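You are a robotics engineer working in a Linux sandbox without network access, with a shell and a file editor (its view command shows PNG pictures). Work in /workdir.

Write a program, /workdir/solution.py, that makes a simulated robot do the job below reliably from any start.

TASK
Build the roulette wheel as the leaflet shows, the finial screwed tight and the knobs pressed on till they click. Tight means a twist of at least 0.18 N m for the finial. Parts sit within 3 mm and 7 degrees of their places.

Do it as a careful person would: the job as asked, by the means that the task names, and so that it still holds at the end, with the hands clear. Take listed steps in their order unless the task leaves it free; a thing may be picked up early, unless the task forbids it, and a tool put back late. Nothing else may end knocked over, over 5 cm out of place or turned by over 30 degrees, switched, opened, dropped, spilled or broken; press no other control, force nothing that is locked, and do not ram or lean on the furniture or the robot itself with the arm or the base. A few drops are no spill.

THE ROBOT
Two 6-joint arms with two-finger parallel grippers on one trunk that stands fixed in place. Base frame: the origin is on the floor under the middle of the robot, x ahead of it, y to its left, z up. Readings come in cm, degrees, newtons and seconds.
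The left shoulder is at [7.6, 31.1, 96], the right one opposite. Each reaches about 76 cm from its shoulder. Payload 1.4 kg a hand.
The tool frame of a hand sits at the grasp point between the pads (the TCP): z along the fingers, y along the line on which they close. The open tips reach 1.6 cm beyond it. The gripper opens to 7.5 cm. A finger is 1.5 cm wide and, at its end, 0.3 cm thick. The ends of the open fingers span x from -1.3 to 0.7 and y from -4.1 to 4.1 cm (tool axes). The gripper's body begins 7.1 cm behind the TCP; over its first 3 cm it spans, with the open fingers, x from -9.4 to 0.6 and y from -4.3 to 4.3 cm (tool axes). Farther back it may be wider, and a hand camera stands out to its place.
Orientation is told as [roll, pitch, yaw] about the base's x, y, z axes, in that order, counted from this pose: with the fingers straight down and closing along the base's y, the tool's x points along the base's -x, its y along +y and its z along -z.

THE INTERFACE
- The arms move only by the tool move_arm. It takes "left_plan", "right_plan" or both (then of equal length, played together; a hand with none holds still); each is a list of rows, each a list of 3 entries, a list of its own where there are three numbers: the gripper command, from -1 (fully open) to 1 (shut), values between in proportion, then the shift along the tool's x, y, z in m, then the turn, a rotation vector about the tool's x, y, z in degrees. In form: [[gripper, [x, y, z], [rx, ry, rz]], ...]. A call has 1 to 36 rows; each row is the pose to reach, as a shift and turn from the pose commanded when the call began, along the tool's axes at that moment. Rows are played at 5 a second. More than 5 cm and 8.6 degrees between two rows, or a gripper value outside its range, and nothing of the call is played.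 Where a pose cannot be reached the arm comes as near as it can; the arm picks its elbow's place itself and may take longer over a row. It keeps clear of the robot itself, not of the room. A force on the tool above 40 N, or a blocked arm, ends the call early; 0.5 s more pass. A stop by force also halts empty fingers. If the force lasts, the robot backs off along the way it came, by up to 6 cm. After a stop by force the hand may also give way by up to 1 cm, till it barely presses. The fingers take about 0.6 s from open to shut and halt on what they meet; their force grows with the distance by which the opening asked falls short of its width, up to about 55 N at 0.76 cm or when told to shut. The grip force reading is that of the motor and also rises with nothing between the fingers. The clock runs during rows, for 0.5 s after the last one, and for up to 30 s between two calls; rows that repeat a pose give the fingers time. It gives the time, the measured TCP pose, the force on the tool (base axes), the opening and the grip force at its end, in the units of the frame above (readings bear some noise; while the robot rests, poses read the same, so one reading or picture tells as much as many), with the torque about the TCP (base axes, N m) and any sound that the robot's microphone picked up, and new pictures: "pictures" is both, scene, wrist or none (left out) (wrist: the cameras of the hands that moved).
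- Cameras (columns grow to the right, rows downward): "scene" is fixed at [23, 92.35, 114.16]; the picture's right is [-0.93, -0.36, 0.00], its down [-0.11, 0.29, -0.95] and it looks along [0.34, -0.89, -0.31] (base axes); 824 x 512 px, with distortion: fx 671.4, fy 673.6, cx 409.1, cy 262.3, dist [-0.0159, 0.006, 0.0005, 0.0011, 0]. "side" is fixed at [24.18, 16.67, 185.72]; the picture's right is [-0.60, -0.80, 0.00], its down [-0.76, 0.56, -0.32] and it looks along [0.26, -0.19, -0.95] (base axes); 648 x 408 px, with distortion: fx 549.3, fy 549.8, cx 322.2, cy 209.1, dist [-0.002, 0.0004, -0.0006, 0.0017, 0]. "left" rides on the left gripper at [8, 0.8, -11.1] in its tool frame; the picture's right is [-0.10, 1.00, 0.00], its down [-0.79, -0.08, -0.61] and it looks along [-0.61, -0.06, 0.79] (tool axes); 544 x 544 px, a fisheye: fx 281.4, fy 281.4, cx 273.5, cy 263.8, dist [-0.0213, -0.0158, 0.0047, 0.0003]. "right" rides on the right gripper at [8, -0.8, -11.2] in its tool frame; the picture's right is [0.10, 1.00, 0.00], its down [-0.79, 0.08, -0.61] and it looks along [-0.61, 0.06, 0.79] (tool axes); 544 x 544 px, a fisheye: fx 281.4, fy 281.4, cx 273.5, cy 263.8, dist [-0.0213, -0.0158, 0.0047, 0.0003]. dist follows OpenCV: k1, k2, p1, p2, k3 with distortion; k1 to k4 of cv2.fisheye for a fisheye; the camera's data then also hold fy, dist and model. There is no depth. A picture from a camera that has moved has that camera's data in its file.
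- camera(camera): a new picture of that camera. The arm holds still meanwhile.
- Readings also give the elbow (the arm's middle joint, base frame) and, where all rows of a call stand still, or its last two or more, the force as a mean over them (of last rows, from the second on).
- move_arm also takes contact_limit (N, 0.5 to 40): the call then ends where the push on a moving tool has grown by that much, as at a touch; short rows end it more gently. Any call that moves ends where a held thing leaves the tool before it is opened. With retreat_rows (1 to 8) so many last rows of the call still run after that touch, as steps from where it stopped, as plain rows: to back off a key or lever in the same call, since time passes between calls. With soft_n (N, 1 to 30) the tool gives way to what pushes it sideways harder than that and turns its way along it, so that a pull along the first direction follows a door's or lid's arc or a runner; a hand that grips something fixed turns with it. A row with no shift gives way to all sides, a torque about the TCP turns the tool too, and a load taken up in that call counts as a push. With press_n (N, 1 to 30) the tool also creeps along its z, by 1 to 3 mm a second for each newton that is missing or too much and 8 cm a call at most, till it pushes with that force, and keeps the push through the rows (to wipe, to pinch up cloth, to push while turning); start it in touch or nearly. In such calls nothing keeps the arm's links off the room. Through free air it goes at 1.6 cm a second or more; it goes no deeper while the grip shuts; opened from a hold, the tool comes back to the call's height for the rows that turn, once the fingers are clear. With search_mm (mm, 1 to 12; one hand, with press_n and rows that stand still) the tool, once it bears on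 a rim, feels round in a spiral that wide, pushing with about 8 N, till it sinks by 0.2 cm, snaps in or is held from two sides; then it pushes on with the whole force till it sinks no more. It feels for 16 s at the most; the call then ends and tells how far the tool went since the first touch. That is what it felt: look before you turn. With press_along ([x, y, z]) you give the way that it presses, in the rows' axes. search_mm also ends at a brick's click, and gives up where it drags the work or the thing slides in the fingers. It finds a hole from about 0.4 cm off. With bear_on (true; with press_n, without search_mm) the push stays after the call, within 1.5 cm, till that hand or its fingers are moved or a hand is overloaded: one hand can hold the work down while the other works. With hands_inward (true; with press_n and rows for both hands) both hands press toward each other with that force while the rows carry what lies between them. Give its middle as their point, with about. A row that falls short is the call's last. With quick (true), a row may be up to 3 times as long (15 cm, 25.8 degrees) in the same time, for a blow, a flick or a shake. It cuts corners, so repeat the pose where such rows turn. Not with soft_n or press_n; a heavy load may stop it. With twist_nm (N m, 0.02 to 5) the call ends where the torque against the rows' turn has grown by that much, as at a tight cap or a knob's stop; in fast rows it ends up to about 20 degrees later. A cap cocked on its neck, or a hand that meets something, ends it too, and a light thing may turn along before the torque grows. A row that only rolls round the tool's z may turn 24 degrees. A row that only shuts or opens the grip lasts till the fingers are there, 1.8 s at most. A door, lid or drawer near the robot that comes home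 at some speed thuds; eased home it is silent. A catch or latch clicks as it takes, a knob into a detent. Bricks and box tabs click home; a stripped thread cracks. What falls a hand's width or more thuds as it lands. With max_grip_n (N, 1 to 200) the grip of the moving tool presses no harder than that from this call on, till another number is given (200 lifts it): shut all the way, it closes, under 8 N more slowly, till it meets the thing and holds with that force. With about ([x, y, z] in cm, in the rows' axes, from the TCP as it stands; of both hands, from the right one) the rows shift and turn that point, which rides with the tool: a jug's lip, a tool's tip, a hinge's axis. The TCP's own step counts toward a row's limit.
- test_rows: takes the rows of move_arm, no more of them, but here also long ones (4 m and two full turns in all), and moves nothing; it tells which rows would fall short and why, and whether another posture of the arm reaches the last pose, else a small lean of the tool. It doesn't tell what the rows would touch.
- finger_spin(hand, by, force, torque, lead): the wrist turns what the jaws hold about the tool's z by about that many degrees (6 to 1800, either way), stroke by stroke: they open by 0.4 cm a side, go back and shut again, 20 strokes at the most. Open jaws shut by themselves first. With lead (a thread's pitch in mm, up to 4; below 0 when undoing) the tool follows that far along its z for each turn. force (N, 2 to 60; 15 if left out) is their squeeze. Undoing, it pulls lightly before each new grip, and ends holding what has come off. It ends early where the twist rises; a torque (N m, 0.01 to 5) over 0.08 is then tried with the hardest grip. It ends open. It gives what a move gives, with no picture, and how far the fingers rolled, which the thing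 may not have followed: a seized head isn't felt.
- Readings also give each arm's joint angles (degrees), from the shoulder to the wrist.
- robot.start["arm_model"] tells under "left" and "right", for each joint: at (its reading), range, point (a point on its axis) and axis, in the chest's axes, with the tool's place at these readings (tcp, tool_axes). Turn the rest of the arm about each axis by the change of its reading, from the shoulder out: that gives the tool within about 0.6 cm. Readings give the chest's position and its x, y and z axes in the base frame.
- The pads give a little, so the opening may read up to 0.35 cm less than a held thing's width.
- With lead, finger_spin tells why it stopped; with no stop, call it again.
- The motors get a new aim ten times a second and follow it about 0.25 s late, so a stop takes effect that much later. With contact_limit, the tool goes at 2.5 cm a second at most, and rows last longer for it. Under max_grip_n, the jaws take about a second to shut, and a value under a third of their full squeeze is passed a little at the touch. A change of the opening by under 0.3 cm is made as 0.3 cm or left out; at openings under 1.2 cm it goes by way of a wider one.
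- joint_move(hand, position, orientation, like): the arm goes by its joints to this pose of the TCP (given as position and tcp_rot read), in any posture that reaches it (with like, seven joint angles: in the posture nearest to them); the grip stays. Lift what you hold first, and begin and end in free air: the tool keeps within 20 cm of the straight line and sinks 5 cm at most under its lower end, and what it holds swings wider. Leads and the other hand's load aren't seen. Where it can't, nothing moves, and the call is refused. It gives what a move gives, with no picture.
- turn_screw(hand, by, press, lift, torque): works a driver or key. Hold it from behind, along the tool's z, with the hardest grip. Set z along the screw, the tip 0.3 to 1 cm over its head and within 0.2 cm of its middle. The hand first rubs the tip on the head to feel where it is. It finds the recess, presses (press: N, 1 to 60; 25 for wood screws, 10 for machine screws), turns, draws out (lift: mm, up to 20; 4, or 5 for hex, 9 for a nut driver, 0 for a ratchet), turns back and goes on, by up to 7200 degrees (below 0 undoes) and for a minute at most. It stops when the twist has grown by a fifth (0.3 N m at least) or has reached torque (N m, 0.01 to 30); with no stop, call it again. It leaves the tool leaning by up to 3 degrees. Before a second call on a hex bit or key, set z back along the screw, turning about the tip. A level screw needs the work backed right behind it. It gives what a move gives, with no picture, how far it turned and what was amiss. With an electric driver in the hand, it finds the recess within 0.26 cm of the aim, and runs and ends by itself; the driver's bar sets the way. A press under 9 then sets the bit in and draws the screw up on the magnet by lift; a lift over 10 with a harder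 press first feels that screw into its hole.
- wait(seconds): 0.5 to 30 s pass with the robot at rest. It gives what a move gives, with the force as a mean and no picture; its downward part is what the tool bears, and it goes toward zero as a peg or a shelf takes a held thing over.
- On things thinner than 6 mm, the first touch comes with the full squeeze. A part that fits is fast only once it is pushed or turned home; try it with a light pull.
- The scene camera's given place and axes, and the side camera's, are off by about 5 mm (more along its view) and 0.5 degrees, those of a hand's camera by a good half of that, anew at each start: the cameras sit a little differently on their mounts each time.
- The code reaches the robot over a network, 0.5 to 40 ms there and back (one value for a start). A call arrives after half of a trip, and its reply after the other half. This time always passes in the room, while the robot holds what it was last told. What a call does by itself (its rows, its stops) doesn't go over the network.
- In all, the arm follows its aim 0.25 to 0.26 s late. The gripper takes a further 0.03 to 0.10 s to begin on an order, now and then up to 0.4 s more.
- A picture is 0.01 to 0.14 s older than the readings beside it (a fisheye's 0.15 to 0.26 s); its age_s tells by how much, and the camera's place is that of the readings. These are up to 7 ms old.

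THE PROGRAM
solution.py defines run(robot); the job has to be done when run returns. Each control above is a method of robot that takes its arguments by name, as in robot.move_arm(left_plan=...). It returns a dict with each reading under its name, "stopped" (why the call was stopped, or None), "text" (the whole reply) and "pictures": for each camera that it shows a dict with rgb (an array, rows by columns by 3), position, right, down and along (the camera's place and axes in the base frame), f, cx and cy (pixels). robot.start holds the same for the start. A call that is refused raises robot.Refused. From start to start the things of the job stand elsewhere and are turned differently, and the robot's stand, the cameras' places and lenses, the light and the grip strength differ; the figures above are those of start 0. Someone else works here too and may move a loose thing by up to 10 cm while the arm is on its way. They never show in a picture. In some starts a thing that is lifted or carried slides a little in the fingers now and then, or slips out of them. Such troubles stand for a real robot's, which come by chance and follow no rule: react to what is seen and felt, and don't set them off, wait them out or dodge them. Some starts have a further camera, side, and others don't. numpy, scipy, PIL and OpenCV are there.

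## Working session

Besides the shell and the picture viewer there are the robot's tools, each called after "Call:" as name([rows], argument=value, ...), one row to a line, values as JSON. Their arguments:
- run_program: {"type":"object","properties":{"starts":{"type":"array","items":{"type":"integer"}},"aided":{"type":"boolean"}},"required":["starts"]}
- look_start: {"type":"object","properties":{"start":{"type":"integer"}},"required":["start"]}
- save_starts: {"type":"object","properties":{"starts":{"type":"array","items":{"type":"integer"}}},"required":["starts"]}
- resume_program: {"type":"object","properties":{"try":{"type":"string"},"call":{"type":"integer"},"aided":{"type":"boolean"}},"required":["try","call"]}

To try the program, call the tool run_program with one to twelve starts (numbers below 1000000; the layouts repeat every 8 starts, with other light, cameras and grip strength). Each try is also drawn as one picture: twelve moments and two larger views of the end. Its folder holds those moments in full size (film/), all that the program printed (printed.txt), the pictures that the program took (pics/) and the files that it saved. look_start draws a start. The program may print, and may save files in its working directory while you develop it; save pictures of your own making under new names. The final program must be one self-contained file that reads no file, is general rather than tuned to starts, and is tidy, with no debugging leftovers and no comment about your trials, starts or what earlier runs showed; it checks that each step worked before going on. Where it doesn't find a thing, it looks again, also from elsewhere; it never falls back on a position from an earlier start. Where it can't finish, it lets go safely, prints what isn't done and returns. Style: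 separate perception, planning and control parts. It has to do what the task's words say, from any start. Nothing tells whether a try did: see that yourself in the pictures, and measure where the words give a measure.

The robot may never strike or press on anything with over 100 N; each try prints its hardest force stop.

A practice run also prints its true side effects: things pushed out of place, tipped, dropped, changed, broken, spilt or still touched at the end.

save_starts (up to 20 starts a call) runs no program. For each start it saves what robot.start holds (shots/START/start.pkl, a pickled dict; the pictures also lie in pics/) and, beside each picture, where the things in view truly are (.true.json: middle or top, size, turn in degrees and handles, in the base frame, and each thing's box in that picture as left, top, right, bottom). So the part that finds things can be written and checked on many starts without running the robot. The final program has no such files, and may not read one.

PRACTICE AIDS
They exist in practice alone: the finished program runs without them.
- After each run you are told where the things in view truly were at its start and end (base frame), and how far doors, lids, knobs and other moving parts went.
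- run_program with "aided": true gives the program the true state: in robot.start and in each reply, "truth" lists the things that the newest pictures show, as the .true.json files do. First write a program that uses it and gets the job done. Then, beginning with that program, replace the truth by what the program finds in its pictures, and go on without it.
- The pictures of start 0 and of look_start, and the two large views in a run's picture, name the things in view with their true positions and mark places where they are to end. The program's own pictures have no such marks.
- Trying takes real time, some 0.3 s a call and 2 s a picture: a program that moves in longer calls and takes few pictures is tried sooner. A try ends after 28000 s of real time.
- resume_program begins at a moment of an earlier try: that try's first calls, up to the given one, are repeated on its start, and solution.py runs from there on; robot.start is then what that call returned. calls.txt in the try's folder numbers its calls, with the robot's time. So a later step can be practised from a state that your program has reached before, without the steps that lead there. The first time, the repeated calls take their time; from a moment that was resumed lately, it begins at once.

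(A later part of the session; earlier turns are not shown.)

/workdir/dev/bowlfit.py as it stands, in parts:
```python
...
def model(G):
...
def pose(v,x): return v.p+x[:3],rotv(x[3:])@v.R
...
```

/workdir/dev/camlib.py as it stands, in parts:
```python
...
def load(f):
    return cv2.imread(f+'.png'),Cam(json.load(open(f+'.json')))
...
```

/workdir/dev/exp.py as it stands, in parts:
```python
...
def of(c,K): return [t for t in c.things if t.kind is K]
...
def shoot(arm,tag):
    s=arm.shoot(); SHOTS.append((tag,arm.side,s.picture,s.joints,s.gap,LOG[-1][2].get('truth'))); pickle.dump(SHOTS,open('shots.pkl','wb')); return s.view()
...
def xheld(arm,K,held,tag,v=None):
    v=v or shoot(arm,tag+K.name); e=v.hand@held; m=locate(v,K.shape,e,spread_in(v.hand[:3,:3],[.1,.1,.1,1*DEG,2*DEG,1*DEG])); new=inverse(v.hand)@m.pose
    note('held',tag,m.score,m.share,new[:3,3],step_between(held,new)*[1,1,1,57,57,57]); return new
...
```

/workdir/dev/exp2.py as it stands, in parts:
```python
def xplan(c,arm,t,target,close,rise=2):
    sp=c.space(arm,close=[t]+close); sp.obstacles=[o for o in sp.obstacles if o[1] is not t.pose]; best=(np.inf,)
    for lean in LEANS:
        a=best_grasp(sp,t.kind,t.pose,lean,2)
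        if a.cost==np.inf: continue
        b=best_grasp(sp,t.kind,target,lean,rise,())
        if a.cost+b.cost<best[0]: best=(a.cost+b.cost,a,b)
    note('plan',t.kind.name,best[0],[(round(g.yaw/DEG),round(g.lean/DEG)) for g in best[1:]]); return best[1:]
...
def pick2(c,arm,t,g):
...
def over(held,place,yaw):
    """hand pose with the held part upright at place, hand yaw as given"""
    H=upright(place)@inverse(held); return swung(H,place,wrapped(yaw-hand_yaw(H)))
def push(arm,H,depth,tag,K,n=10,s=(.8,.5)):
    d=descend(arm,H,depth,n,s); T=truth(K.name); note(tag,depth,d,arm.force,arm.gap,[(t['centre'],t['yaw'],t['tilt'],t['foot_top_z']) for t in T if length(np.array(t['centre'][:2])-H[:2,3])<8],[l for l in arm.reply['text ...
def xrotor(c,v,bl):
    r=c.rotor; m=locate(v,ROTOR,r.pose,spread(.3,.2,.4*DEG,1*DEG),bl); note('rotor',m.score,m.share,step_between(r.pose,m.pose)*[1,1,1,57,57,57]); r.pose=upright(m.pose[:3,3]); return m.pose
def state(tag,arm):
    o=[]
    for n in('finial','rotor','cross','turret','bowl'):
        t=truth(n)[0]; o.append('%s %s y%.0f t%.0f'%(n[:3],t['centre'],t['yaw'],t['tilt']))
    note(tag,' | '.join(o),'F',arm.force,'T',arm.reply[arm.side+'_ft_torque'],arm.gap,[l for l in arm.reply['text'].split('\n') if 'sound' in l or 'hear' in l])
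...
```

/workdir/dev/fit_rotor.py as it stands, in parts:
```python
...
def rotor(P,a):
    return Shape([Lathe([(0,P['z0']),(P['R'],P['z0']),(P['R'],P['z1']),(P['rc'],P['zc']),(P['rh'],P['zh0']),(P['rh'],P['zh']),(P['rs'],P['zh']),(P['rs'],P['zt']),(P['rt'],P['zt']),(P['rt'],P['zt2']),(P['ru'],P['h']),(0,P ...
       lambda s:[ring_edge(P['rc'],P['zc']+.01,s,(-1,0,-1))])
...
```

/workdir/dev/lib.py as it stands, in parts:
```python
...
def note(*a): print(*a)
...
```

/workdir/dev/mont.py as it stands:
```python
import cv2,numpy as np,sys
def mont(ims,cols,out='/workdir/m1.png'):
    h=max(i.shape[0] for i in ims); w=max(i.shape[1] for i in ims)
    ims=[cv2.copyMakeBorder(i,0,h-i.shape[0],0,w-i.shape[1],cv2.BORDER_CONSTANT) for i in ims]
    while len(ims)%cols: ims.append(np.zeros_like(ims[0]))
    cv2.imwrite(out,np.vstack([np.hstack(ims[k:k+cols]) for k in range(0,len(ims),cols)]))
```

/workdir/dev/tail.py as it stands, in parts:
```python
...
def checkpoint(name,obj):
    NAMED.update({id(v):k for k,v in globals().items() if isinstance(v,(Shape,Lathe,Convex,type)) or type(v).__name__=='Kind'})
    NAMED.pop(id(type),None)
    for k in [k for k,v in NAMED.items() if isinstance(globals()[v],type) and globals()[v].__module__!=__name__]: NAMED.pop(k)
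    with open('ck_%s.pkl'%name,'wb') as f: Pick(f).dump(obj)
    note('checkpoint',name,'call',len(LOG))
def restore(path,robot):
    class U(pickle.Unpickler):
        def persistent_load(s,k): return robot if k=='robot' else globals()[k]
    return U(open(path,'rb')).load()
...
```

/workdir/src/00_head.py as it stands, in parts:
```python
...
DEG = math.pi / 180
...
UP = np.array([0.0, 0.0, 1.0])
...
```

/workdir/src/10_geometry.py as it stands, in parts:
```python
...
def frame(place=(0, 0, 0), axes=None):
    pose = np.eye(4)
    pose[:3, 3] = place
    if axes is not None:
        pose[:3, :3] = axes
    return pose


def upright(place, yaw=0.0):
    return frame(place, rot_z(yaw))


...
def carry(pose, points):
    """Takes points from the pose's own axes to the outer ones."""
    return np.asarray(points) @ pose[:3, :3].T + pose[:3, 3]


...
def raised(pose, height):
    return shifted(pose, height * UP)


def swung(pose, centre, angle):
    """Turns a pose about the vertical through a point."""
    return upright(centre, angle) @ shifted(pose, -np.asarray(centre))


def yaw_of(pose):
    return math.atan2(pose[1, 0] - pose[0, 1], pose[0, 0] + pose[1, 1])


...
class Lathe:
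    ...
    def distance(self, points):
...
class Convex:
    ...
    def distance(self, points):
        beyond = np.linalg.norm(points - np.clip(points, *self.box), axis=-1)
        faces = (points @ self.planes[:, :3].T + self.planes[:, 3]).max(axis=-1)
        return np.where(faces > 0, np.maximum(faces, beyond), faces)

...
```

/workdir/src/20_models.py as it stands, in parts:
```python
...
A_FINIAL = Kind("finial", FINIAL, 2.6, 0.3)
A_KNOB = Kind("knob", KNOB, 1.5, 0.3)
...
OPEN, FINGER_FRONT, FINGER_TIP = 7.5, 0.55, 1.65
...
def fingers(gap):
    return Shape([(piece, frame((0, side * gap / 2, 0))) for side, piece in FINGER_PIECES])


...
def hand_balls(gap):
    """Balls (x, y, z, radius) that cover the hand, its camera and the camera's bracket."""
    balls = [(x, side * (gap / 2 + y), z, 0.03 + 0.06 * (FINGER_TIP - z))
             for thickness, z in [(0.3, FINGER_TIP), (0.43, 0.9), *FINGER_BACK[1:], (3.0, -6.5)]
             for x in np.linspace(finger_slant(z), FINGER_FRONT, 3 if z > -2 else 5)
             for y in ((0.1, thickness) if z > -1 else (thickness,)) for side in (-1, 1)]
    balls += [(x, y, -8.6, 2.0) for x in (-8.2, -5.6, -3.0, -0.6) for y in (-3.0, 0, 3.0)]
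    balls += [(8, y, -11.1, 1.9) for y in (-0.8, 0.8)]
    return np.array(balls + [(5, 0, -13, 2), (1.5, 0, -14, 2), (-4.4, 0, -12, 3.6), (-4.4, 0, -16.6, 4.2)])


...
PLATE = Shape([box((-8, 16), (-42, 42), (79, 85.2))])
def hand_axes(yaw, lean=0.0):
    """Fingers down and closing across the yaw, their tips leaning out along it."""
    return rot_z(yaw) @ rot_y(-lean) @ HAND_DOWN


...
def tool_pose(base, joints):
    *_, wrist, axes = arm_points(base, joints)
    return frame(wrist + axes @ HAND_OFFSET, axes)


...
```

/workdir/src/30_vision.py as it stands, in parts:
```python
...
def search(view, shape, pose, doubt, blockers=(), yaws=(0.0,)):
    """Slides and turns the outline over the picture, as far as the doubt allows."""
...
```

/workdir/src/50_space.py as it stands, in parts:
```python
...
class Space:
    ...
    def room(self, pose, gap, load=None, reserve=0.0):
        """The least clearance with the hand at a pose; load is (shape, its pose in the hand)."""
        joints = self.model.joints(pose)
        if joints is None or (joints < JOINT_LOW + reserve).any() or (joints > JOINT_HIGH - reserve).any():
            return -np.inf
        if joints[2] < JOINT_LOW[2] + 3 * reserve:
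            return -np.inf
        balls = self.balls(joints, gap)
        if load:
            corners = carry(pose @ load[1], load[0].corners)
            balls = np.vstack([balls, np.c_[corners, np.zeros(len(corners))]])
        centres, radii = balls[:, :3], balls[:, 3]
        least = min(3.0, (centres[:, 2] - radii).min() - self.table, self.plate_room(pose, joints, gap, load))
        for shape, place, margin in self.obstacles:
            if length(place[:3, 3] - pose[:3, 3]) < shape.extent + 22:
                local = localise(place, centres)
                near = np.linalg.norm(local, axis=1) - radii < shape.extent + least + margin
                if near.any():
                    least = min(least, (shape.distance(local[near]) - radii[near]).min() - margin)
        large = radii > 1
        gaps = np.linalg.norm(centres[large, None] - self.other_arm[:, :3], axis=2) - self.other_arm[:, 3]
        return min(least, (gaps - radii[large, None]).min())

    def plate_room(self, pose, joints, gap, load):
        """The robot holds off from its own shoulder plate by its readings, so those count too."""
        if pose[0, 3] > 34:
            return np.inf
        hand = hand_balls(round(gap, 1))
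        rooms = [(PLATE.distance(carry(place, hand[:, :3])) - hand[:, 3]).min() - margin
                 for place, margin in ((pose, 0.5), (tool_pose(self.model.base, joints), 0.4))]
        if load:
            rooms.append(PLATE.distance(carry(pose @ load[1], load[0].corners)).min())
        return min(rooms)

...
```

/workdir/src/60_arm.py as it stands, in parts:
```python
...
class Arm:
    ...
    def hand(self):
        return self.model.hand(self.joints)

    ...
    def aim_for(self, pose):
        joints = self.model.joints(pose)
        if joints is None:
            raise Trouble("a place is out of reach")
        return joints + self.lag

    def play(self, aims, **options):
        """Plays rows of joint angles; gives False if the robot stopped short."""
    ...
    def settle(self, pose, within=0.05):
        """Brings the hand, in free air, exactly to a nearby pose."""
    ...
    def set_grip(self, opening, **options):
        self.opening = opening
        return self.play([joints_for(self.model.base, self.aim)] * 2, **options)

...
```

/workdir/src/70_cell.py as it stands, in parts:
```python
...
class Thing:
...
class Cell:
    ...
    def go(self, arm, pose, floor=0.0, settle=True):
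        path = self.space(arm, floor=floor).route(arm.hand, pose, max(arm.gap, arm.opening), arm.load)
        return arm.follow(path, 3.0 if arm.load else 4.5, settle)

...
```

```bash
cd /workdir/dev; cat > probe_an.py <<'E'
from lib import *
import re
R=pickle.load(open('../runs/023_start18/probe.pkl','rb')); xs=np.linspace(29,13,33); D=[]
for yaw,lean,z,y,g,t in R:
    m=re.search(r'\(row (\d+): ([^;]*);',t)
    if not m or 'body' not in m[2] or int(m[1])<4: continue
    x=xs[int(m[1])-3]+.25; P=frame((x,y,z),hand_axes(yaw,lean)); D.append((yaw,lean,z,g,x,P))
def room(P,gap): h=hand_balls(gap); d=PLATE.distance(carry(P,h[:,:3]))-h[:,3]; return d.min(),h[d.argmin()]
if __name__=='__main__':
  print(len(R),len(D))
  for yaw,lean,z,g,x,P in sorted(D,key=lambda d:d[0])[::2]:
    print('%4.0f %4.0f %.1f g%d x=%.1f'%(yaw/DEG,lean/DEG,z,g,x),'open %.2f %s'%room(P,7.5),'shut %.2f %s'%room(P,0.))
E
python probe_an.py
```

```text
197 182
 -72  -30 84.0 g1 x=20.8 open 0.30 [ 0.55 -4.48 -0.93  0.18] shut 3.64 [ 0.55 -1.53 -2.93  0.3 ]
 -52    3 81.0 g-1 x=21.2 open -0.08 [ 0.55 -5.94 -4.53  0.4 ] shut 2.68 [ 0.55 -2.19 -4.53  0.4 ]
 -48  -33 76.0 g-1 x=19.2 open -0.22 [ 0.55 -6.75 -6.5   0.52] shut 2.50 [-0.6 -3.  -8.6  2. ]
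 -41  -26 78.0 g1 x=19.2 open 0.08 [ 0.55 -4.48 -0.93  0.18] shut 2.50 [ 0.55 -0.56  0.17  0.12]
 -39   -3 81.0 g-1 x=20.2 open 0.04 [ 0.55 -5.94 -4.53  0.4 ] shut 2.24 [ 0.55 -2.19 -4.53  0.4 ]
 -38   -1 84.0 g1 x=19.2 open -0.09 [ 0.55 -4.48 -0.93  0.18] shut 2.05 [ 0.55 -1.03 -1.73  0.23]
 -33   12 78.0 g-1 x=21.2 open -0.58 [ 0.55 -6.75 -6.5   0.52] shut 0.02 [  8.   -0.8 -11.1   1.9]
 -32   -1 76.0 g-1 x=19.8 open -0.75 [ 0.55 -6.75 -6.5   0.52] shut 0.07 [  8.   -0.8 -11.1   1.9]
 -30  -21 76.0 g1 x=18.2 open -0.16 [ 0.55 -5.28 -2.93  0.3 ] shut 1.67 [ 0.55 -1.53 -2.93  0.3 ]
 -27  -24 76.5 g1 x=17.8 open -0.37 [ 0.55 -5.28 -2.93  0.3 ] shut 1.36 [ 0.55 -1.53 -2.93  0.3 ]
 -26  -24 76.5 g1 x=17.8 open -0.30 [ 0.55 -5.28 -2.93  0.3 ] shut 1.37 [ 0.55 -1.53 -2.93  0.3 ]
 -26   24 84.0 g-1 x=19.8 open 0.37 [ 0.55 -4.78 -1.73  0.23] shut 1.67 [ 0.55 -1.53 -2.93  0.3 ]
 -22  -35 78.0 g-1 x=17.8 open -0.02 [ 0.55 -4.48 -0.93  0.18] shut 1.20 [ 0.55 -0.56  0.17  0.12]
 -19  -34 78.0 g1 x=17.2 open -0.26 [ 0.55 -4.48 -0.93  0.18] shut 0.88 [ 0.55 -0.56  0.17  0.12]
 -18    9 76.0 g1 x=26.8 open -0.50 [  8.   -0.8 -11.1   1.9] shut -0.50 [  8.   -0.8 -11.1   1.9]
 -17  -10 78.0 g1 x=17.8 open -0.15 [ 0.55 -6.75 -6.5   0.52] shut 0.93 [ 0.55 -3.   -6.5   0.52]
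 -16  -29 78.0 g1 x=17.2 open -0.21 [ 0.55 -4.48 -0.93  0.18] shut 0.83 [ 0.55 -0.73 -0.93  0.18]
 -15  -32 76.0 g1 x=16.2 open -0.08 [ 0.55 -5.28 -2.93  0.3 ] shut 0.65 [ 0.55 -1.53 -2.93  0.3 ]
 -11  -18 84.0 g1 x=18.2 open 0.43 [ 0.55 -4.05  1.65  0.03] shut 1.16 [ 0.55 -0.3   1.65  0.03]
  -9   25 81.0 g1 x=19.8 open 0.04 [ 0.55 -5.94 -4.53  0.4 ] shut 0.64 [ 0.55 -2.19 -4.53  0.4 ]
  -7   20 84.0 g-1 x=17.8 open 0.04 [ 0.55 -4.78 -1.73  0.23] shut 0.36 [ 0.55 -1.03 -1.73  0.23]
  -4  -11 84.0 g-1 x=17.2 open 0.08 [ 0.55 -4.05  1.65  0.03] shut 0.34 [ 0.55 -0.3   1.65  0.03]
  -1   -4 76.0 g-1 x=16.8 open -0.04 [-0.6 -3.  -8.6  2. ] shut -0.04 [-0.6 -3.  -8.6  2. ]
   1   11 78.0 g1 x=18.2 open -0.27 [-0.6  3.  -8.6  2. ] shut -0.27 [-0.6  3.  -8.6  2. ]
   4   13 76.5 g1 x=28.2 open 0.04 [  8.    0.8 -11.1   1.9] shut 0.04 [  8.    0.8 -11.1   1.9]
   6  -18 78.0 g-1 x=16.8 open -0.18 [ 0.55  4.48 -0.93  0.18] shut 0.25 [ 0.55  0.73 -0.93  0.18]
  10   -9 81.0 g-1 x=17.8 open 0.25 [0.55 4.05 1.65 0.03] shut 0.87 [0.55 0.3  1.65 0.03]
  14   16 78.0 g-1 x=27.2 open -0.40 [  8.    0.8 -11.1   1.9] shut -0.40 [  8.    0.8 -11.1   1.9]
  15   10 76.5 g-1 x=26.8 open -0.46 [  8.    0.8 -11.1   1.9] shut -0.46 [  8.    0.8 -11.1   1.9]
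  16   14 81.0 g-1 x=19.8 open 0.12 [ 0.55  5.94 -4.53  0.4 ] shut 1.17 [ 0.55  2.19 -4.53  0.4 ]
  19  -11 76.0 g1 x=17.8 open -0.26 [ 0.55  6.75 -6.5   0.52] shut 0.93 [-0.6  3.  -8.6  2. ]
  21   -7 76.5 g-1 x=18.2 open -0.45 [ 0.55  6.75 -6.5   0.52] shut 0.73 [-0.6  3.  -8.6  2. ]
  22   15 84.0 g-1 x=19.2 open 0.39 [ 0.55  4.78 -1.73  0.23] shut 1.74 [ 0.55  1.03 -1.73  0.23]
  25   -9 84.0 g1 x=18.8 open 0.27 [0.55 4.05 1.65 0.03] shut 1.88 [0.55 0.3  1.65 0.03]
  27    1 76.0 g1 x=19.8 open -0.40 [ 0.55  6.75 -6.5   0.52] shut -0.09 [  8.   -0.8 -11.1   1.9]
  29   -0 81.0 g-1 x=19.8 open 0.12 [ 0.55  5.94 -4.53  0.4 ] shut 1.85 [ 0.55  2.19 -4.53  0.4 ]
  30   -6 81.0 g1 x=19.2 open 0.03 [ 0.55  5.94 -4.53  0.4 ] shut 1.72 [ 0.55  2.19 -4.53  0.4 ]
  31   19 84.0 g-1 x=19.8 open 0.23 [ 0.55  4.78 -1.73  0.23] shut 1.89 [ 0.55  1.53 -2.93  0.3 ]
  31    4 76.0 g-1 x=24.2 open -0.57 [  8.    0.8 -11.1   1.9] shut -0.57 [  8.    0.8 -11.1   1.9]
  31  -16 81.0 g1 x=19.2 open 0.27 [0.55 4.05 1.65 0.03] shut 2.23 [0.55 0.3  1.65 0.03]
  33   -3 76.0 g1 x=19.8 open -0.61 [ 0.55  6.75 -6.5   0.52] shut 0.38 [  8.   -0.8 -11.1   1.9]
  33    1 84.0 g1 x=19.2 open 0.16 [ 0.55  4.48 -0.93  0.18] shut 2.03 [ 0.55  1.03 -1.73  0.23]
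  38   16 81.0 g-1 x=21.2 open -0.23 [ 0.55  5.94 -4.53  0.4 ] shut 1.94 [ 0.55  3.   -6.5   0.52]
  43   25 81.0 g1 x=22.2 open 0.06 [ 0.55  5.94 -4.53  0.4 ] shut 0.64 [  8.   -0.8 -11.1   1.9]
  44  -30 76.0 g1 x=19.2 open 0.02 [ 0.55  5.94 -4.53  0.4 ] shut 2.61 [ 0.55  1.53 -2.93  0.3 ]
  45  -17 84.0 g1 x=19.8 open 0.13 [0.55 4.05 1.65 0.03] shut 2.80 [0.55 0.3  1.65 0.03]
  47    6 78.0 g1 x=21.8 open -0.48 [ 0.55  6.75 -6.5   0.52] shut 1.17 [  8.    0.8 -11.1   1.9]
  51   21 76.0 g1 x=24.8 open -1.02 [  8.    0.8 -11.1   1.9] shut -1.02 [  8.    0.8 -11.1   1.9]
  54   23 78.0 g1 x=24.8 open -0.70 [  8.    0.8 -11.1   1.9] shut -0.70 [  8.    0.8 -11.1   1.9]
  55  -16 76.0 g1 x=20.8 open -0.58 [ 0.55  6.75 -6.5   0.52] shut 1.98 [-0.6  3.  -8.6  2. ]
  57   11 84.0 g-1 x=20.8 open 0.25 [ 0.55  4.78 -1.73  0.23] shut 2.96 [ 0.55  1.53 -2.93  0.3 ]
  57  -11 84.0 g-1 x=20.2 open 0.12 [ 0.55  4.48 -0.93  0.18] shut 3.10 [ 0.55  1.03 -1.73  0.23]
  58    4 84.0 g1 x=20.8 open 0.37 [ 0.55  4.78 -1.73  0.23] shut 3.18 [ 0.55  1.53 -2.93  0.3 ]
  59   20 78.0 g1 x=22.8 open -1.31 [  8.    0.8 -11.1   1.9] shut -1.31 [  8.    0.8 -11.1   1.9]
  60  -15 78.0 g-1 x=21.2 open -0.53 [ 0.55  6.75 -6.5   0.52] shut 2.18 [-0.6  3.  -8.6  2. ]
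  64    8 81.0 g1 x=22.2 open 0.06 [ 0.55  5.94 -4.53  0.4 ] shut 3.14 [ 0.55  3.   -6.5   0.52]
  65   -6 76.5 g1 x=21.8 open -0.83 [ 0.55  6.75 -6.5   0.52] shut 1.66 [-0.6  3.  -8.6  2. ]
  68   -1 76.0 g1 x=22.2 open -0.69 [ 0.55  6.75 -6.5   0.52] shut 1.40 [  8.    0.8 -11.1   1.9]
  71   -3 84.0 g1 x=20.8 open 0.17 [ 0.55  4.48 -0.93  0.18] shut 3.33 [ 0.55  1.53 -2.93  0.3 ]
  73   -9 81.0 g1 x=21.8 open -0.03 [ 0.55  5.94 -4.53  0.4 ] shut 3.27 [ 0.55  3.   -6.5   0.52]
  74   16 84.0 g-1 x=21.2 open 0.26 [ 0.55  4.78 -1.73  0.23] shut 3.42 [ 0.55  1.53 -2.93  0.3 ]
  75  -30 78.0 g-1 x=21.8 open -0.52 [ 0.55  6.75 -6.5   0.52] shut 2.16 [-0.6  3.  -8.6  2. ]
  76  -15 76.5 g1 x=22.2 open -0.55 [ 0.55  6.75 -6.5   0.52] shut 2.00 [-0.6  3.  -8.6  2. ]
  81    1 81.0 g-1 x=22.2 open 0.02 [ 0.55  5.94 -4.53  0.4 ] shut 3.39 [ 0.55  3.   -6.5   0.52]
  84  -16 81.0 g1 x=22.2 open 0.02 [-7.83  6.75 -6.5   0.52] shut 2.75 [-8.2  3.  -8.6  2. ]
  87   20 78.0 g1 x=22.8 open -0.65 [ 0.55  6.75 -6.5   0.52] shut 1.80 [-0.6  3.  -8.6  2. ]
  88    3 81.0 g1 x=22.2 open 0.02 [ 0.55  5.94 -4.53  0.4 ] shut 3.42 [ 0.55  3.   -6.5   0.52]
  89    0 84.0 g-1 x=20.8 open 0.08 [ 0.55  4.48 -0.93  0.18] shut 3.34 [ 0.55  1.53 -2.93  0.3 ]
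  91   -4 76.5 g1 x=22.8 open -0.64 [-7.83  6.75 -6.5   0.52] shut 1.62 [-8.2  3.  -8.6  2. ]
  92    4 76.0 g-1 x=22.8 open -0.71 [-7.83  6.75 -6.5   0.52] shut 1.55 [-8.2  3.  -8.6  2. ]
  95  -20 81.0 g-1 x=23.2 open -0.83 [-7.83  6.75 -6.5   0.52] shut 1.53 [-8.2  3.  -8.6  2. ]
  97  -14 81.0 g1 x=23.8 open -0.24 [-7.83  6.75 -6.5   0.52] shut 2.24 [-8.2  3.  -8.6  2. ]
  97    2 76.5 g-1 x=23.8 open -0.44 [-7.83  6.75 -6.5   0.52] shut 1.76 [-8.2  3.  -8.6  2. ]
  98  -19 78.0 g1 x=23.8 open -0.82 [-7.83  6.75 -6.5   0.52] shut 1.26 [-8.2  3.  -8.6  2. ]
  99    7 84.0 g-1 x=21.2 open 0.23 [-2.88  4.48 -0.93  0.18] shut 3.54 [-4.66  1.53 -2.93  0.3 ]
 100    3 84.0 g-1 x=21.2 open 0.17 [-2.88  4.48 -0.93  0.18] shut 3.26 [-4.66  1.53 -2.93  0.3 ]
 102  -31 81.0 g-1 x=24.8 open -0.41 [-7.83  6.75 -6.5   0.52] shut 1.50 [-8.2  3.  -8.6  2. ]
 102   -5 76.5 g-1 x=24.2 open -0.59 [-7.83  6.75 -6.5   0.52] shut 1.49 [-8.2  3.  -8.6  2. ]
 104   18 78.0 g1 x=23.8 open 0.32 [-5.74  6.75 -6.5   0.52] shut 2.99 [-5.6  3.  -8.6  2. ]
 106   17 84.0 g1 x=21.2 open 0.39 [-2.88  4.48 -0.93  0.18] shut 3.54 [-3.59  1.03 -1.73  0.23]
 106   -7 76.5 g1 x=24.8 open -0.63 [-7.83  6.75 -6.5   0.52] shut 1.32 [-8.2  3.  -8.6  2. ]
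 106   23 76.0 g1 x=23.8 open -0.58 [-7.83  6.75 -6.5   0.52] shut 2.13 [-8.2  3.  -8.6  2. ]
 109  -11 78.0 g1 x=25.2 open -0.56 [-7.83  6.75 -6.5   0.52] shut 1.25 [-8.2  3.  -8.6  2. ]
 110   22 81.0 g1 x=22.2 open -0.01 [-4.66  5.28 -2.93  0.3 ] shut 3.22 [-6.08  2.19 -4.53  0.4 ]
 111  -27 78.0 g-1 x=25.8 open -0.58 [-7.83  6.75 -6.5   0.52] shut 1.00 [-8.2  3.  -8.6  2. ]
 114  -31 78.0 g1 x=26.2 open -0.49 [-7.83  6.75 -6.5   0.52] shut 0.90 [-8.2  3.  -8.6  2. ]
 116   -2 78.0 g1 x=25.8 open -0.40 [-7.83  6.75 -6.5   0.52] shut 1.47 [-8.2  3.  -8.6  2. ]
 119  -33 78.0 g-1 x=26.8 open -0.53 [-7.83  6.75 -6.5   0.52] shut 0.59 [-8.2  3.  -8.6  2. ]
 124  -29 81.0 g-1 x=27.8 open 0.02 [-7.83  6.75 -6.5   0.52] shut 0.89 [-8.2  3.  -8.6  2. ]
 127  -10 81.0 g-1 x=27.2 open 0.46 [-7.83  6.75 -6.5   0.52] shut 2.18 [-8.2  3.  -8.6  2. ]
 129   12 76.0 g-1 x=25.8 open 0.01 [-7.83  6.75 -6.5   0.52] shut 1.62 [-8.2  3.  -8.6  2. ]
```

```bash
cd /workdir; sed -i 's/\*FINGER_BACK\[1:\], (3.0, -6.5)\]/*FINGER_BACK[1:], (2.15, -6.5)]/' src/20_models.py
python - <<'E'
s=open('/workdir/src/50_space.py').read()
a=s.index('    def plate_room'); b=s.index('        if load:\n            rooms.append')
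s=s[:a]+'''    def plate_room(self, pose, joints, gap, load):
        """The robot holds off from its own shoulder plate, going by its readings and by open fingers."""
        if pose[0, 3] > 34:
            return np.inf
        rooms = [(PLATE.distance(carry(place, hand[:, :3])) - hand[:, 3]).min() - 0.5 for place, hand in
                 ((pose, hand_balls(round(gap, 1))), (tool_pose(self.model.base, joints), hand_balls(OPEN)))]
'''+s[b:]
open('/workdir/src/50_space.py','w').write(s)
E
cd dev; python - <<'E'
from probe_an import *
r=np.array([room(d[-1],7.5)[0] for d in D]); print(np.percentile(r,[0,10,25,50,75,90,97,100]))
for k in np.argsort(-r)[:6]: print(np.array(D[k][:2])/DEG,D[k][2:5],room(D[k][-1],7.5))
E
cat >> exp2.py <<'E'
def xstage(c,arm,t,place):
    K=t.kind; a,b=xplan(c,arm,t,upright(place),[],2); held=pick2(c,arm,t,a)
    H=over(held,np.array(place),b.yaw); c.go(arm,raised(H,1.5)); push(arm,raised(H,1.5),1.9,'put',K); arm.set_grip(K.opening); arm.load=None; P=arm.hand@held; t.pose=upright(P[:3,3],yaw_of(P)); c.things.append(t); arm.settle(raised(arm.hand,3.5))
E
cat exp.py exp2.py - <<'E' | ./build.sh
def main(robot):
    c=restore('../020_start18/ck_cross.pkl',robot); arm=c.arms[1]; K=A_FINIAL
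    t=of(c,K)[0]; keep=c.things[-3:]; c.things.append(Thing(A_KNOB,c.fix@upright((22.5,-1.4,74)))); xstage(c,arm,t,(35,-5,c.table+.25))
    c.things=[x for x in c.things if x not in keep]; a,b=xplan(c,arm,t,raised(c.rotor.pose,9),[c.bowl],2); c.things+=keep
    held=pick2(c,arm,t,a)
    H=over(held,c.rotor.pose[:3,3]+12*UP,b.yaw); c.go(arm,H); bl0=[(x.kind.shape,x.pose,.1) for x in keep[1:]]
    for h in(10.4,10.3):
        v=shoot(arm,'hover'); held=xheld(arm,K,held,'hover',v); B=xrotor(c,v,[(K.shape,v.hand@held,.05)]+bl0)
        H=over(held,B[:3,3]+h*UP,b.yaw); arm.settle(H)
    checkpoint(K.name+'_hover',(c,H,held))
    for d in(.6,1.2): push(arm,H,d,K.name,K); shoot(arm,'in'); state('down',arm)
    ctr=c.rotor.pose[:3,3]
    for k in range(1,4):
        arm.play([arm.aim_for(raised(swung(H,ctr,-(20*(k-1)+5*j)*DEG),-1.2)) for j in(1,2,3,4,4,4)]); state('turn%d'%(20*k),arm)
    note(arm.reply['text'])
E
```

```text
[-1.31 -0.3  -0.13  0.06  0.23  0.39  0.69  1.1 ]
[109.47  14.66] (np.float64(78.0), np.float64(1.0), np.float64(24.75)) (np.float64(1.096136833678918), array([-7.83,  5.9 , -6.5 ,  0.52]))
[125.52  -0.53] (np.float64(81.0), np.float64(1.0), np.float64(25.75)) (np.float64(0.9854196826924485), array([-6.08,  5.94, -4.53,  0.4 ]))
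[127.16 -10.07] (np.float64(81.0), np.float64(-1.0), np.float64(27.25)) (np.float64(0.9416053713613567), array([-7.83,  5.9 , -6.5 ,  0.52]))
[128.2  -34.05] (np.float64(84.0), np.float64(-1.0), np.float64(28.25)) (np.float64(0.8301485685382685), array([-7.83,  5.9 , -6.5 ,  0.52]))
[124.37 -28.55] (np.float64(81.0), np.float64(-1.0), np.float64(27.75)) (np.float64(0.7225650354771728), array([-7.83,  5.9 , -6.5 ,  0.52]))
[-33.34  13.86] (np.float64(76.0), np.float64(-1.0), np.float64(27.75)) (np.float64(0.6991852988452423), array([  8. ,  -0.8, -11.1,   1.9]))
```

Call:
resume_program(try="020_start18", call=201, aided=true)

```text
start 18: the program ran to its end; ended at 583 s after 53 calls; force stops 0; side effects: rw finial is still touched; picture: runs/024_start18/film.png
truly, at the start (base frame, cm): roulette bowl middle [34.1, -30.6, 76.8], turned -91.0 degrees; ball bearing middle [17.6, -7.4, 74.5], turned -86.0 degrees; roulette rotor middle [42.3, -59.8, 79.0], turned -89.0 degrees; turret middle [28.1, -7.8, 75.7], turned -94.0 degrees; handle cross middle [43.6, -6.9, 74.7], turned -18.0 degrees; ball deflector middle [22.8, -51.2, 76.0], turned -100.0 degrees; ball deflector middle [22.0, -55.7, 76.0], turned -100.0 degrees; ball deflector middle [21.2, -60.3, 76.0], turned -100.0 degrees; ball deflector middle [20.4, -64.8, 76.0], turned -100.0 degrees; ball deflector middle [27.7, -52.1, 76.0], turned -100.0 degrees; ball deflector middle [26.9, -56.6, 76.0], turned -100.0 degrees; ball deflector middle [26.1, -61.1, 76.0], turned -100.0 degrees; ball deflector middle [25.3, -65.7, 76.0], turned -100.0 degrees; finial middle [18.2, 0.9, 75.7], turned -86.0 degrees; handle knob middle [26.8, -12.2, 74.9], turned -75.0 degrees; handle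 knob middle [40.9, 8.2, 74.9], turned -94.0 degrees
truly, at the end (base frame, cm): roulette bowl middle [34.1, -30.6, 76.8], turned -91.0 degrees; roulette rotor middle [34.2, -30.6, 81.0], turned -50.0 degrees; turret middle [34.2, -30.6, 82.1], turned -136.0 degrees; handle cross middle [34.3, -30.6, 84.5], turned -47.0 degrees; ball deflector middle [22.8, -51.2, 76.0], turned -100.0 degrees; ball deflector middle [22.0, -55.7, 76.0], turned -100.0 degrees; ball deflector middle [21.2, -60.3, 76.0], turned -100.0 degrees; ball deflector middle [20.4, -64.8, 76.0], turned -100.0 degrees; ball deflector middle [27.7, -52.1, 76.0], turned -100.0 degrees; ball deflector middle [26.9, -56.6, 76.0], turned -100.0 degrees; ball deflector middle [26.1, -61.1, 76.0], turned -100.0 degrees; ball deflector middle [25.3, -65.7, 76.0], turned -100.0 degrees; finial middle [34.2, -30.6, 87.4], turned -154.0 degrees; handle knob middle [26.8, -12.2, 74.9], turned -75.0 degrees; handle knob middle [40.9, 8.2, 74.9], turned -94.0 degrees; handle knob middle [22.5, -1.4, 74.9], turned -76.0 degrees
```

```bash
cd /workdir; cat runs/024*/notes.txt
```

```text
[0 1s] plan finial 4.52 [(7, -5), (41, -5)]
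[2 3s] see finial 0.00 0.00 [0. 0. 0. 0. 0. 0.] [0.6 0.6 0.4]
[6 6s] see finial 0.00 0.00 [0. 0. 0. 0. 0. 0.] [0.6 0.6 0.4]
[10 9s] see at 0.00 0.00 [0. 0. 0. 0. 0. 0.] [0.6 0.6 0.4]
[11 10s] closed 2.41 53.70 [-0.13 -0.12  1.37]
[12 11s] held closed 0.00 0.00 [ 0.   -0.22  2.18] [ 0.  0.  0.  0.  0. -0.]
[15 14s] dlag [ 0.09 -0.99  0.08  0.1   0.71  0.08]
[16 15s] held lifted 0.00 0.00 [ 0.   -0.22  2.18] [ 0.  0.  0.  0. -0. -0.]
[16 15s] force [ 0.6  1.  -0.6] ([18.4, 1.0, 77.9], -86.0, 0, [76.2, 79.6])
[18 18s] put 1.90 [ 0.18  0.15 -1.77] [ 0.5  0.7 -0.7] 2.41 [([34.2, -4.1, 75.9], -51.0, 0, [74.2, 77.6])] []
[22 22s] plan finial 0.00 [(41, 10), (-3, 10)]
[24 24s] see finial 0.91 1.00 [-0.14  0.2   0.25  0.24  0.06  0.  ] [0.03 0.03 0.08]
[28 27s] see finial 0.93 1.00 [ 0.04 -0.01  0.03  0.28 -0.03  0.  ] [0.02 0.02 0.05]
[31 30s] see at 0.94 1.00 [-0.02  0.03  0.04  0.25  0.07 -0.01] [0.02 0.02 0.03]
[32 30s] closed 2.44 54.20 [ 0.7   0.76 -0.37]
[33 31s] held closed 0.91 0.68 [0.17 0.01 1.93] [ 0.   -0.06 -0.03 -0.72 -0.35  0.12]
[36 36s] dlag [-0.11 -0.16 -0.21  0.39  0.   -0.01]
[37 37s] held lifted 0.92 0.68 [0.18 0.02 1.93] [ 0.01  0.01 -0.   -0.19  0.22  0.03]
[37 37s] force [ 0.9  0.5 -0.7] ([34.3, -3.9, 77.7], -51.0, 0, [76.0, 79.4])
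[39 41s] held hover 0.87 0.68 [0.14 0.02 1.95] [-0.04  0.    0.02 -0.26 -1.54  0.04]
[39 41s] rotor 0.76 0.15 [-0.05 -0.01 -0.16 -0.27  0.   -0.  ]
[43 46s] held hover 0.91 0.68 [0.16 0.02 1.97] [ 0.02 -0.    0.02  0.35  1.19 -0.06]
[43 46s] rotor 0.00 0.00 [0. 0. 0. 0. 0. 0.]
[46 50s] checkpoint finial_hover call 46
[47 52s] finial 0.60 [ 0.09  0.01 -0.55] [-0.2  0.8 -0.8] 2.44 [([34.2, -30.6, 87.4], -95.0, 0, [85.7, 89.1])] []
[48 53s] down fin [34.2, -30.6, 87.4] y-95 t0 | rot [34.2, -30.6, 81.0] y-50 t0 | cro [34.3, -30.7, 84.5] y-47 t0 | tur [34.2, -30.7, 82.1] y-136 t0 | bow [34.1, -30.6, 76.8] y-91 t0 F [-0.2  0.8 -0.8] T [-0.06, -0.01, 0.01] 2.44 []
[49 56s] finial 1.20 [ 0.1   0.03 -0.57] [ 1.2 -0.5  3.6] 2.44 [([34.2, -30.6, 87.4], -95.0, 0, [85.7, 89.1])] []
[50 57s] down fin [34.2, -30.6, 87.4] y-95 t0 | rot [34.2, -30.6, 81.0] y-50 t0 | cro [34.3, -30.6, 84.5] y-47 t0 | tur [34.2, -30.7, 82.1] y-136 t0 | bow [34.1, -30.6, 76.8] y-91 t0 F [ 1.2 -0.5  3.6] T [-0.01, 0.05, -0.02] 2.44 []
[51 59s] turn20 fin [34.2, -30.6, 87.4] y-114 t0 | rot [34.2, -30.6, 81.0] y-50 t0 | cro [34.3, -30.6, 84.5] y-47 t0 | tur [34.2, -30.6, 82.1] y-136 t0 | bow [34.1, -30.6, 76.8] y-91 t0 F [-3.18  0.12  2.99] T [0.03, 0.0, 0.02] 2.44 []
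[52 60s] turn40 fin [34.2, -30.6, 87.4] y-134 t0 | rot [34.2, -30.6, 81.0] y-50 t0 | cro [34.3, -30.6, 84.5] y-47 t0 | tur [34.2, -30.6, 82.1] y-136 t0 | bow [34.1, -30.6, 76.8] y-91 t0 F [-2.31 -0.04  3.04] T [-0.04, -0.06, 0.0] 2.44 []
[53 62s] turn60 fin [34.2, -30.6, 87.4] y-154 t0 | rot [34.2, -30.6, 81.0] y-50 t0 | cro [34.3, -30.6, 84.5] y-47 t0 | tur [34.2, -30.6, 82.1] y-136 t0 | bow [34.1, -30.6, 76.8] y-91 t0 F [-0.78  0.3   3.39] T [-0.11, 0.0, 0.05] 2.44 []
[53 62s] time: 583.5
left_position: [25.18, 46.93, 98.05]
left_tcp_rot: [-1.1, -0.6, 41.8]
left_force: [-0.2, -0.3, 0.2]
left_mean force: [0.38, 0.0, -0.07]
left_ft_torque: [0.02, 0.0, -0.02]
left_finger_gap: 7.51
left_grasp_force: 0.1
left_joint angles: [-42.1, 5.5, 0.0, 98.7, 75.3, 88.9, -0.3]
left_elbow: [9.28, 33.0, 122.31]
right_position: [34.06, -30.35, 87.62]
right_tcp_rot: [-1.0, -7.1, -58.4]
right_force: [-0.7, -0.3, 3.1]
right_mean force: [-0.78, 0.3, 3.39]
right_ft_torque: [-0.11, 0.0, 0.05]
right_finger_gap: 2.44
right_grasp_force: 54.1
right_joint angles: [-4.2, 8.8, 0.0, 118.4, 49.4, 96.4, 54.1]
right_elbow: [12.0, -30.42, 122.11]
right joints allow a turn about the tool's z of: [60.0, -180.0]
chest position: [0.01, 0.02, 96.0]
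chest axes: [[1.0, 0.0, 0.0001], [0.0, 1.0, 0.0], [-0.0001, 0.0, 1.0]]
```

```bash
cd /workdir/dev; cat exp.py exp2.py - <<'E' | ./build.sh
def main(robot):
    c,H,held=restore('../024_start18/ck_finial_hover.pkl',robot); arm=c.arms[1]; K=A_FINIAL
    ctr=(H@held)[:3,3]; push(arm,H,1.0,K.name,K); z=arm.hand[2,3]-H[2,3]; a=0
    for k in range(16):
        b=-60
        arm.play([arm.aim_for(raised(swung(H,ctr,x*DEG),z-.4)) for x in list(np.arange(a-7.5,b-1,-7.5))+[b,b]]); state('turn%d'%k,arm); z=arm.hand[2,3]-H[2,3]; note('z',z,arm.hand[:2,3]-swung(H,ctr,b*DEG)[:2,3])
        arm.play([arm.aim_for(raised(swung(H,ctr,b*DEG),z))]); arm.set_grip(3.8); a=60
        arm.play([arm.aim_for(raised(swung(H,ctr,x*DEG),z+.05)) for x in list(np.arange(b+7.5,a+1,7.5))+[a,a]]); arm.set_grip(0)
        if k==5: checkpoint('mid',(c,H,held,z))
E
```

```text
(no output)
```

Call:
resume_program(try="024_start18", call=247, aided=true)

```text
start 18: the program ran to its end; ended at 754 s after 81 calls; force stops 0; side effects: rw finial is still touched; picture: runs/025_start18/film.png
truly, at the start (base frame, cm): roulette bowl middle [34.1, -30.6, 76.8], turned -91.0 degrees; ball bearing middle [17.6, -7.4, 74.5], turned -86.0 degrees; roulette rotor middle [42.3, -59.8, 79.0], turned -89.0 degrees; turret middle [28.1, -7.8, 75.7], turned -94.0 degrees; handle cross middle [43.6, -6.9, 74.7], turned -18.0 degrees; ball deflector middle [22.8, -51.2, 76.0], turned -100.0 degrees; ball deflector middle [22.0, -55.7, 76.0], turned -100.0 degrees; ball deflector middle [21.2, -60.3, 76.0], turned -100.0 degrees; ball deflector middle [20.4, -64.8, 76.0], turned -100.0 degrees; ball deflector middle [27.7, -52.1, 76.0], turned -100.0 degrees; ball deflector middle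 [26.9, -56.6, 76.0], turned -100.0 degrees; ball deflector middle [26.1, -61.1, 76.0], turned -100.0 degrees; ball deflector middle [25.3, -65.7, 76.0], turned -100.0 degrees; finial middle [18.2, 0.9, 75.7], turned -86.0 degrees; handle knob middle [26.8, -12.2, 74.9], turned -75.0 degrees; handle knob middle [40.9, 8.2, 74.9], turned -94.0 degrees
truly, at the end (base frame, cm): roulette bowl middle [34.1, -30.6, 76.8], turned -91.0 degrees; roulette rotor middle [34.2, -30.6, 81.1], turned -88.0 degrees; turret middle [34.3, -30.7, 82.1], turned -173.0 degrees; handle cross middle [34.4, -30.7, 84.5], turned -83.0 degrees; ball deflector middle [22.8, -51.2, 76.0], turned -100.0 degrees; ball deflector middle [22.0, -55.7, 76.0], turned -100.0 degrees; ball deflector middle [21.2, -60.3, 76.0], turned -100.0 degrees; ball deflector middle [20.4, -64.8, 76.0], turned -100.0 degrees; ball deflector middle [27.7, -52.1, 76.0], turned -100.0 degrees; ball deflector middle [26.9, -56.6, 76.0], turned -100.0 degrees; ball deflector middle [26.1, -61.1, 76.0], turned -100.0 degrees; ball deflector middle [25.3, -65.7, 76.0], turned -100.0 degrees; finial middle [34.3, -30.7, 86.8], turned -135.0 degrees; handle knob middle [26.8, -12.2, 74.9], turned -75.0 degrees; handle knob middle [40.9, 8.2, 74.9], turned -94.0 degrees; handle knob middle [22.5, -1.4, 74.9], turned -76.0 degrees
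```

```bash
cd /workdir; cat runs/025*/notes.txt
```

```text
[1 34s] finial 1.00 [ 0.09 -0.01 -0.56] [0.  0.5 1.8] 2.44 [([34.2, -30.6, 87.4], -95.0, 0, [85.7, 89.1])] []
[2 37s] turn0 fin [34.2, -30.6, 87.4] y-154 t0 | rot [34.2, -30.6, 81.0] y-50 t0 | cro [34.2, -30.6, 84.5] y-47 t0 | tur [34.2, -30.6, 82.1] y-136 t0 | bow [34.1, -30.6, 76.8] y-91 t0 F [-2.94  0.67  0.74] T [-0.07, -0.02, 0.07] 2.44 []
[2 37s] z -0.60 [ 0.02 -0.04]
[7 43s] turn1 fin [34.2, -30.6, 87.4] y86 t0 | rot [34.2, -30.6, 81.1] y-55 t0 | cro [34.3, -30.7, 84.5] y-51 t0 | tur [34.2, -30.7, 82.1] y-141 t0 | bow [34.1, -30.6, 76.8] y-91 t0 F [-2.33  0.54  1.34] T [-0.05, -0.04, 0.04] 2.46 []
[7 43s] z -0.63 [-0.03  0.08]
[12 48s] turn2 fin [34.2, -30.6, 87.3] y-33 t0 | rot [34.2, -30.6, 81.1] y-56 t0 | cro [34.3, -30.7, 84.5] y-53 t0 | tur [34.3, -30.7, 82.1] y-142 t0 | bow [34.1, -30.6, 76.8] y-91 t0 F [-1.5   0.19  3.48] T [-0.09, -0.01, 0.03] 2.52 []
[12 48s] z -0.62 [-0.02  0.06]
[17 53s] turn3 fin [34.1, -30.8, 87.3] y-152 t1 | rot [34.1, -30.7, 81.1] y-58 t1 | cro [34.2, -30.7, 84.5] y-55 t1 | tur [34.2, -30.7, 82.1] y-144 t1 | bow [34.1, -30.6, 76.8] y-91 t0 F [-0.35  0.83  2.33] T [-0.12, 0.01, 0.05] 2.44 []
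[17 53s] z -0.63 [-0.16 -0.  ]
[22 59s] turn4 fin [34.1, -30.7, 87.3] y89 t1 | rot [34.2, -30.6, 81.1] y-60 t1 | cro [34.2, -30.7, 84.5] y-57 t1 | tur [34.2, -30.7, 82.1] y-146 t1 | bow [34.1, -30.6, 76.8] y-91 t0 F [-1.66  0.71  1.23] T [-0.09, 0.02, 0.07] 2.49 []
[22 59s] z -0.65 [-0.08  0.06]
[27 65s] turn5 fin [34.2, -30.7, 87.2] y-29 t1 | rot [34.2, -30.6, 81.1] y-62 t1 | cro [34.3, -30.7, 84.5] y-59 t1 | tur [34.3, -30.7, 82.1] y-148 t1 | bow [34.1, -30.6, 76.8] y-91 t0 F [-1.55  0.7   1.77] T [-0.12, 0.02, 0.06] 2.49 []
[27 65s] z -0.67 [-0.11  0.07]
[31 67s] checkpoint mid call 31
[32 70s] turn6 fin [34.1, -30.8, 87.2] y-148 t1 | rot [34.1, -30.7, 81.1] y-64 t1 | cro [34.2, -30.7, 84.5] y-61 t1 | tur [34.2, -30.8, 82.1] y-150 t1 | bow [34.1, -30.6, 76.8] y-91 t0 F [-2.06  0.73  1.83] T [-0.11, 0.03, 0.02] 2.44 []
[32 70s] z -0.68 [-0.18 -0.02]
[37 76s] turn7 fin [34.1, -30.7, 87.1] y94 t1 | rot [34.2, -30.6, 81.1] y-67 t1 | cro [34.2, -30.7, 84.5] y-63 t1 | tur [34.2, -30.7, 82.1] y-153 t1 | bow [34.1, -30.6, 76.8] y-91 t0 F [-2.25  0.88  1.55] T [-0.09, 0.03, 0.02] 2.52 []
[37 76s] z -0.76 [-0.13  0.07]
[42 81s] turn8 fin [34.1, -30.7, 87.1] y-24 t1 | rot [34.1, -30.7, 81.1] y-69 t1 | cro [34.2, -30.7, 84.5] y-65 t1 | tur [34.2, -30.7, 82.1] y-155 t1 | bow [34.1, -30.6, 76.8] y-91 t0 F [-2.51  0.9   2.07] T [-0.06, 0.04, 0.03] 2.49 []
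[42 81s] z -0.78 [-0.16  0.05]
[47 87s] turn9 fin [34.1, -30.8, 87.1] y-143 t1 | rot [34.2, -30.7, 81.1] y-72 t1 | cro [34.2, -30.7, 84.5] y-68 t1 | tur [34.2, -30.7, 82.1] y-158 t1 | bow [34.1, -30.6, 76.8] y-91 t0 F [-2.36  0.79  2.17] T [-0.1, 0.04, 0.01] 2.46 []
[47 87s] z -0.74 [-0.16  0.07]
[52 92s] turn10 fin [34.2, -30.7, 87.0] y98 t1 | rot [34.2, -30.6, 81.1] y-74 t1 | cro [34.2, -30.7, 84.5] y-70 t1 | tur [34.3, -30.7, 82.1] y-160 t1 | bow [34.1, -30.6, 76.8] y-91 t0 F [-0.52  0.35  2.94] T [-0.12, 0.03, 0.07] 2.49 []
[52 92s] z -0.72 [-0.1   0.06]
[57 98s] turn11 fin [34.1, -30.8, 87.0] y-21 t1 | rot [34.1, -30.7, 81.1] y-76 t1 | cro [34.2, -30.7, 84.5] y-72 t1 | tur [34.2, -30.7, 82.1] y-162 t1 | bow [34.1, -30.6, 76.8] y-91 t0 F [-2.63  0.86  2.5 ] T [-0.08, 0.04, 0.04] 2.44 []
[57 98s] z -0.73 [-0.17  0.03]
[62 103s] turn12 fin [34.0, -30.8, 87.0] y-139 t1 | rot [34.1, -30.7, 81.1] y-81 t1 | cro [34.1, -30.7, 84.5] y-77 t1 | tur [34.2, -30.7, 82.1] y-167 t1 | bow [34.1, -30.6, 76.8] y-91 t0 F [-3.52  1.03  0.98] T [-0.02, 0.08, 0.05] 2.49 []
[62 103s] z -0.78 [-0.23  0.06]
[67 110s] turn13 fin [34.1, -30.7, 86.9] y102 t1 | rot [34.2, -30.7, 81.1] y-83 t1 | cro [34.2, -30.7, 84.5] y-79 t1 | tur [34.2, -30.7, 82.1] y-169 t1 | bow [34.1, -30.6, 76.8] y-91 t0 F [-1.75  0.97  3.04] T [-0.1, -0.03, 0.07] 2.49 []
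[67 110s] z -0.82 [-0.12  0.03]
[72 116s] turn14 fin [34.1, -30.8, 86.9] y-16 t1 | rot [34.2, -30.7, 81.1] y-85 t1 | cro [34.2, -30.7, 84.5] y-81 t1 | tur [34.2, -30.7, 82.1] y-171 t1 | bow [34.1, -30.6, 76.8] y-91 t0 F [-1.82  0.36  2.64] T [-0.11, 0.02, 0.05] 2.44 []
[72 116s] z -0.82 [-0.16  0.05]
[77 123s] turn15 fin [34.1, -30.7, 86.8] y-135 t1 | rot [34.2, -30.6, 81.1] y-88 t1 | cro [34.2, -30.7, 84.5] y-84 t1 | tur [34.2, -30.7, 82.1] y-174 t1 | bow [34.1, -30.6, 76.8] y-91 t0 F [-0.91  0.74  1.92] T [-0.07, 0.04, 0.06] 2.49 []
[77 123s] z -0.84 [-0.16  0.11]
```

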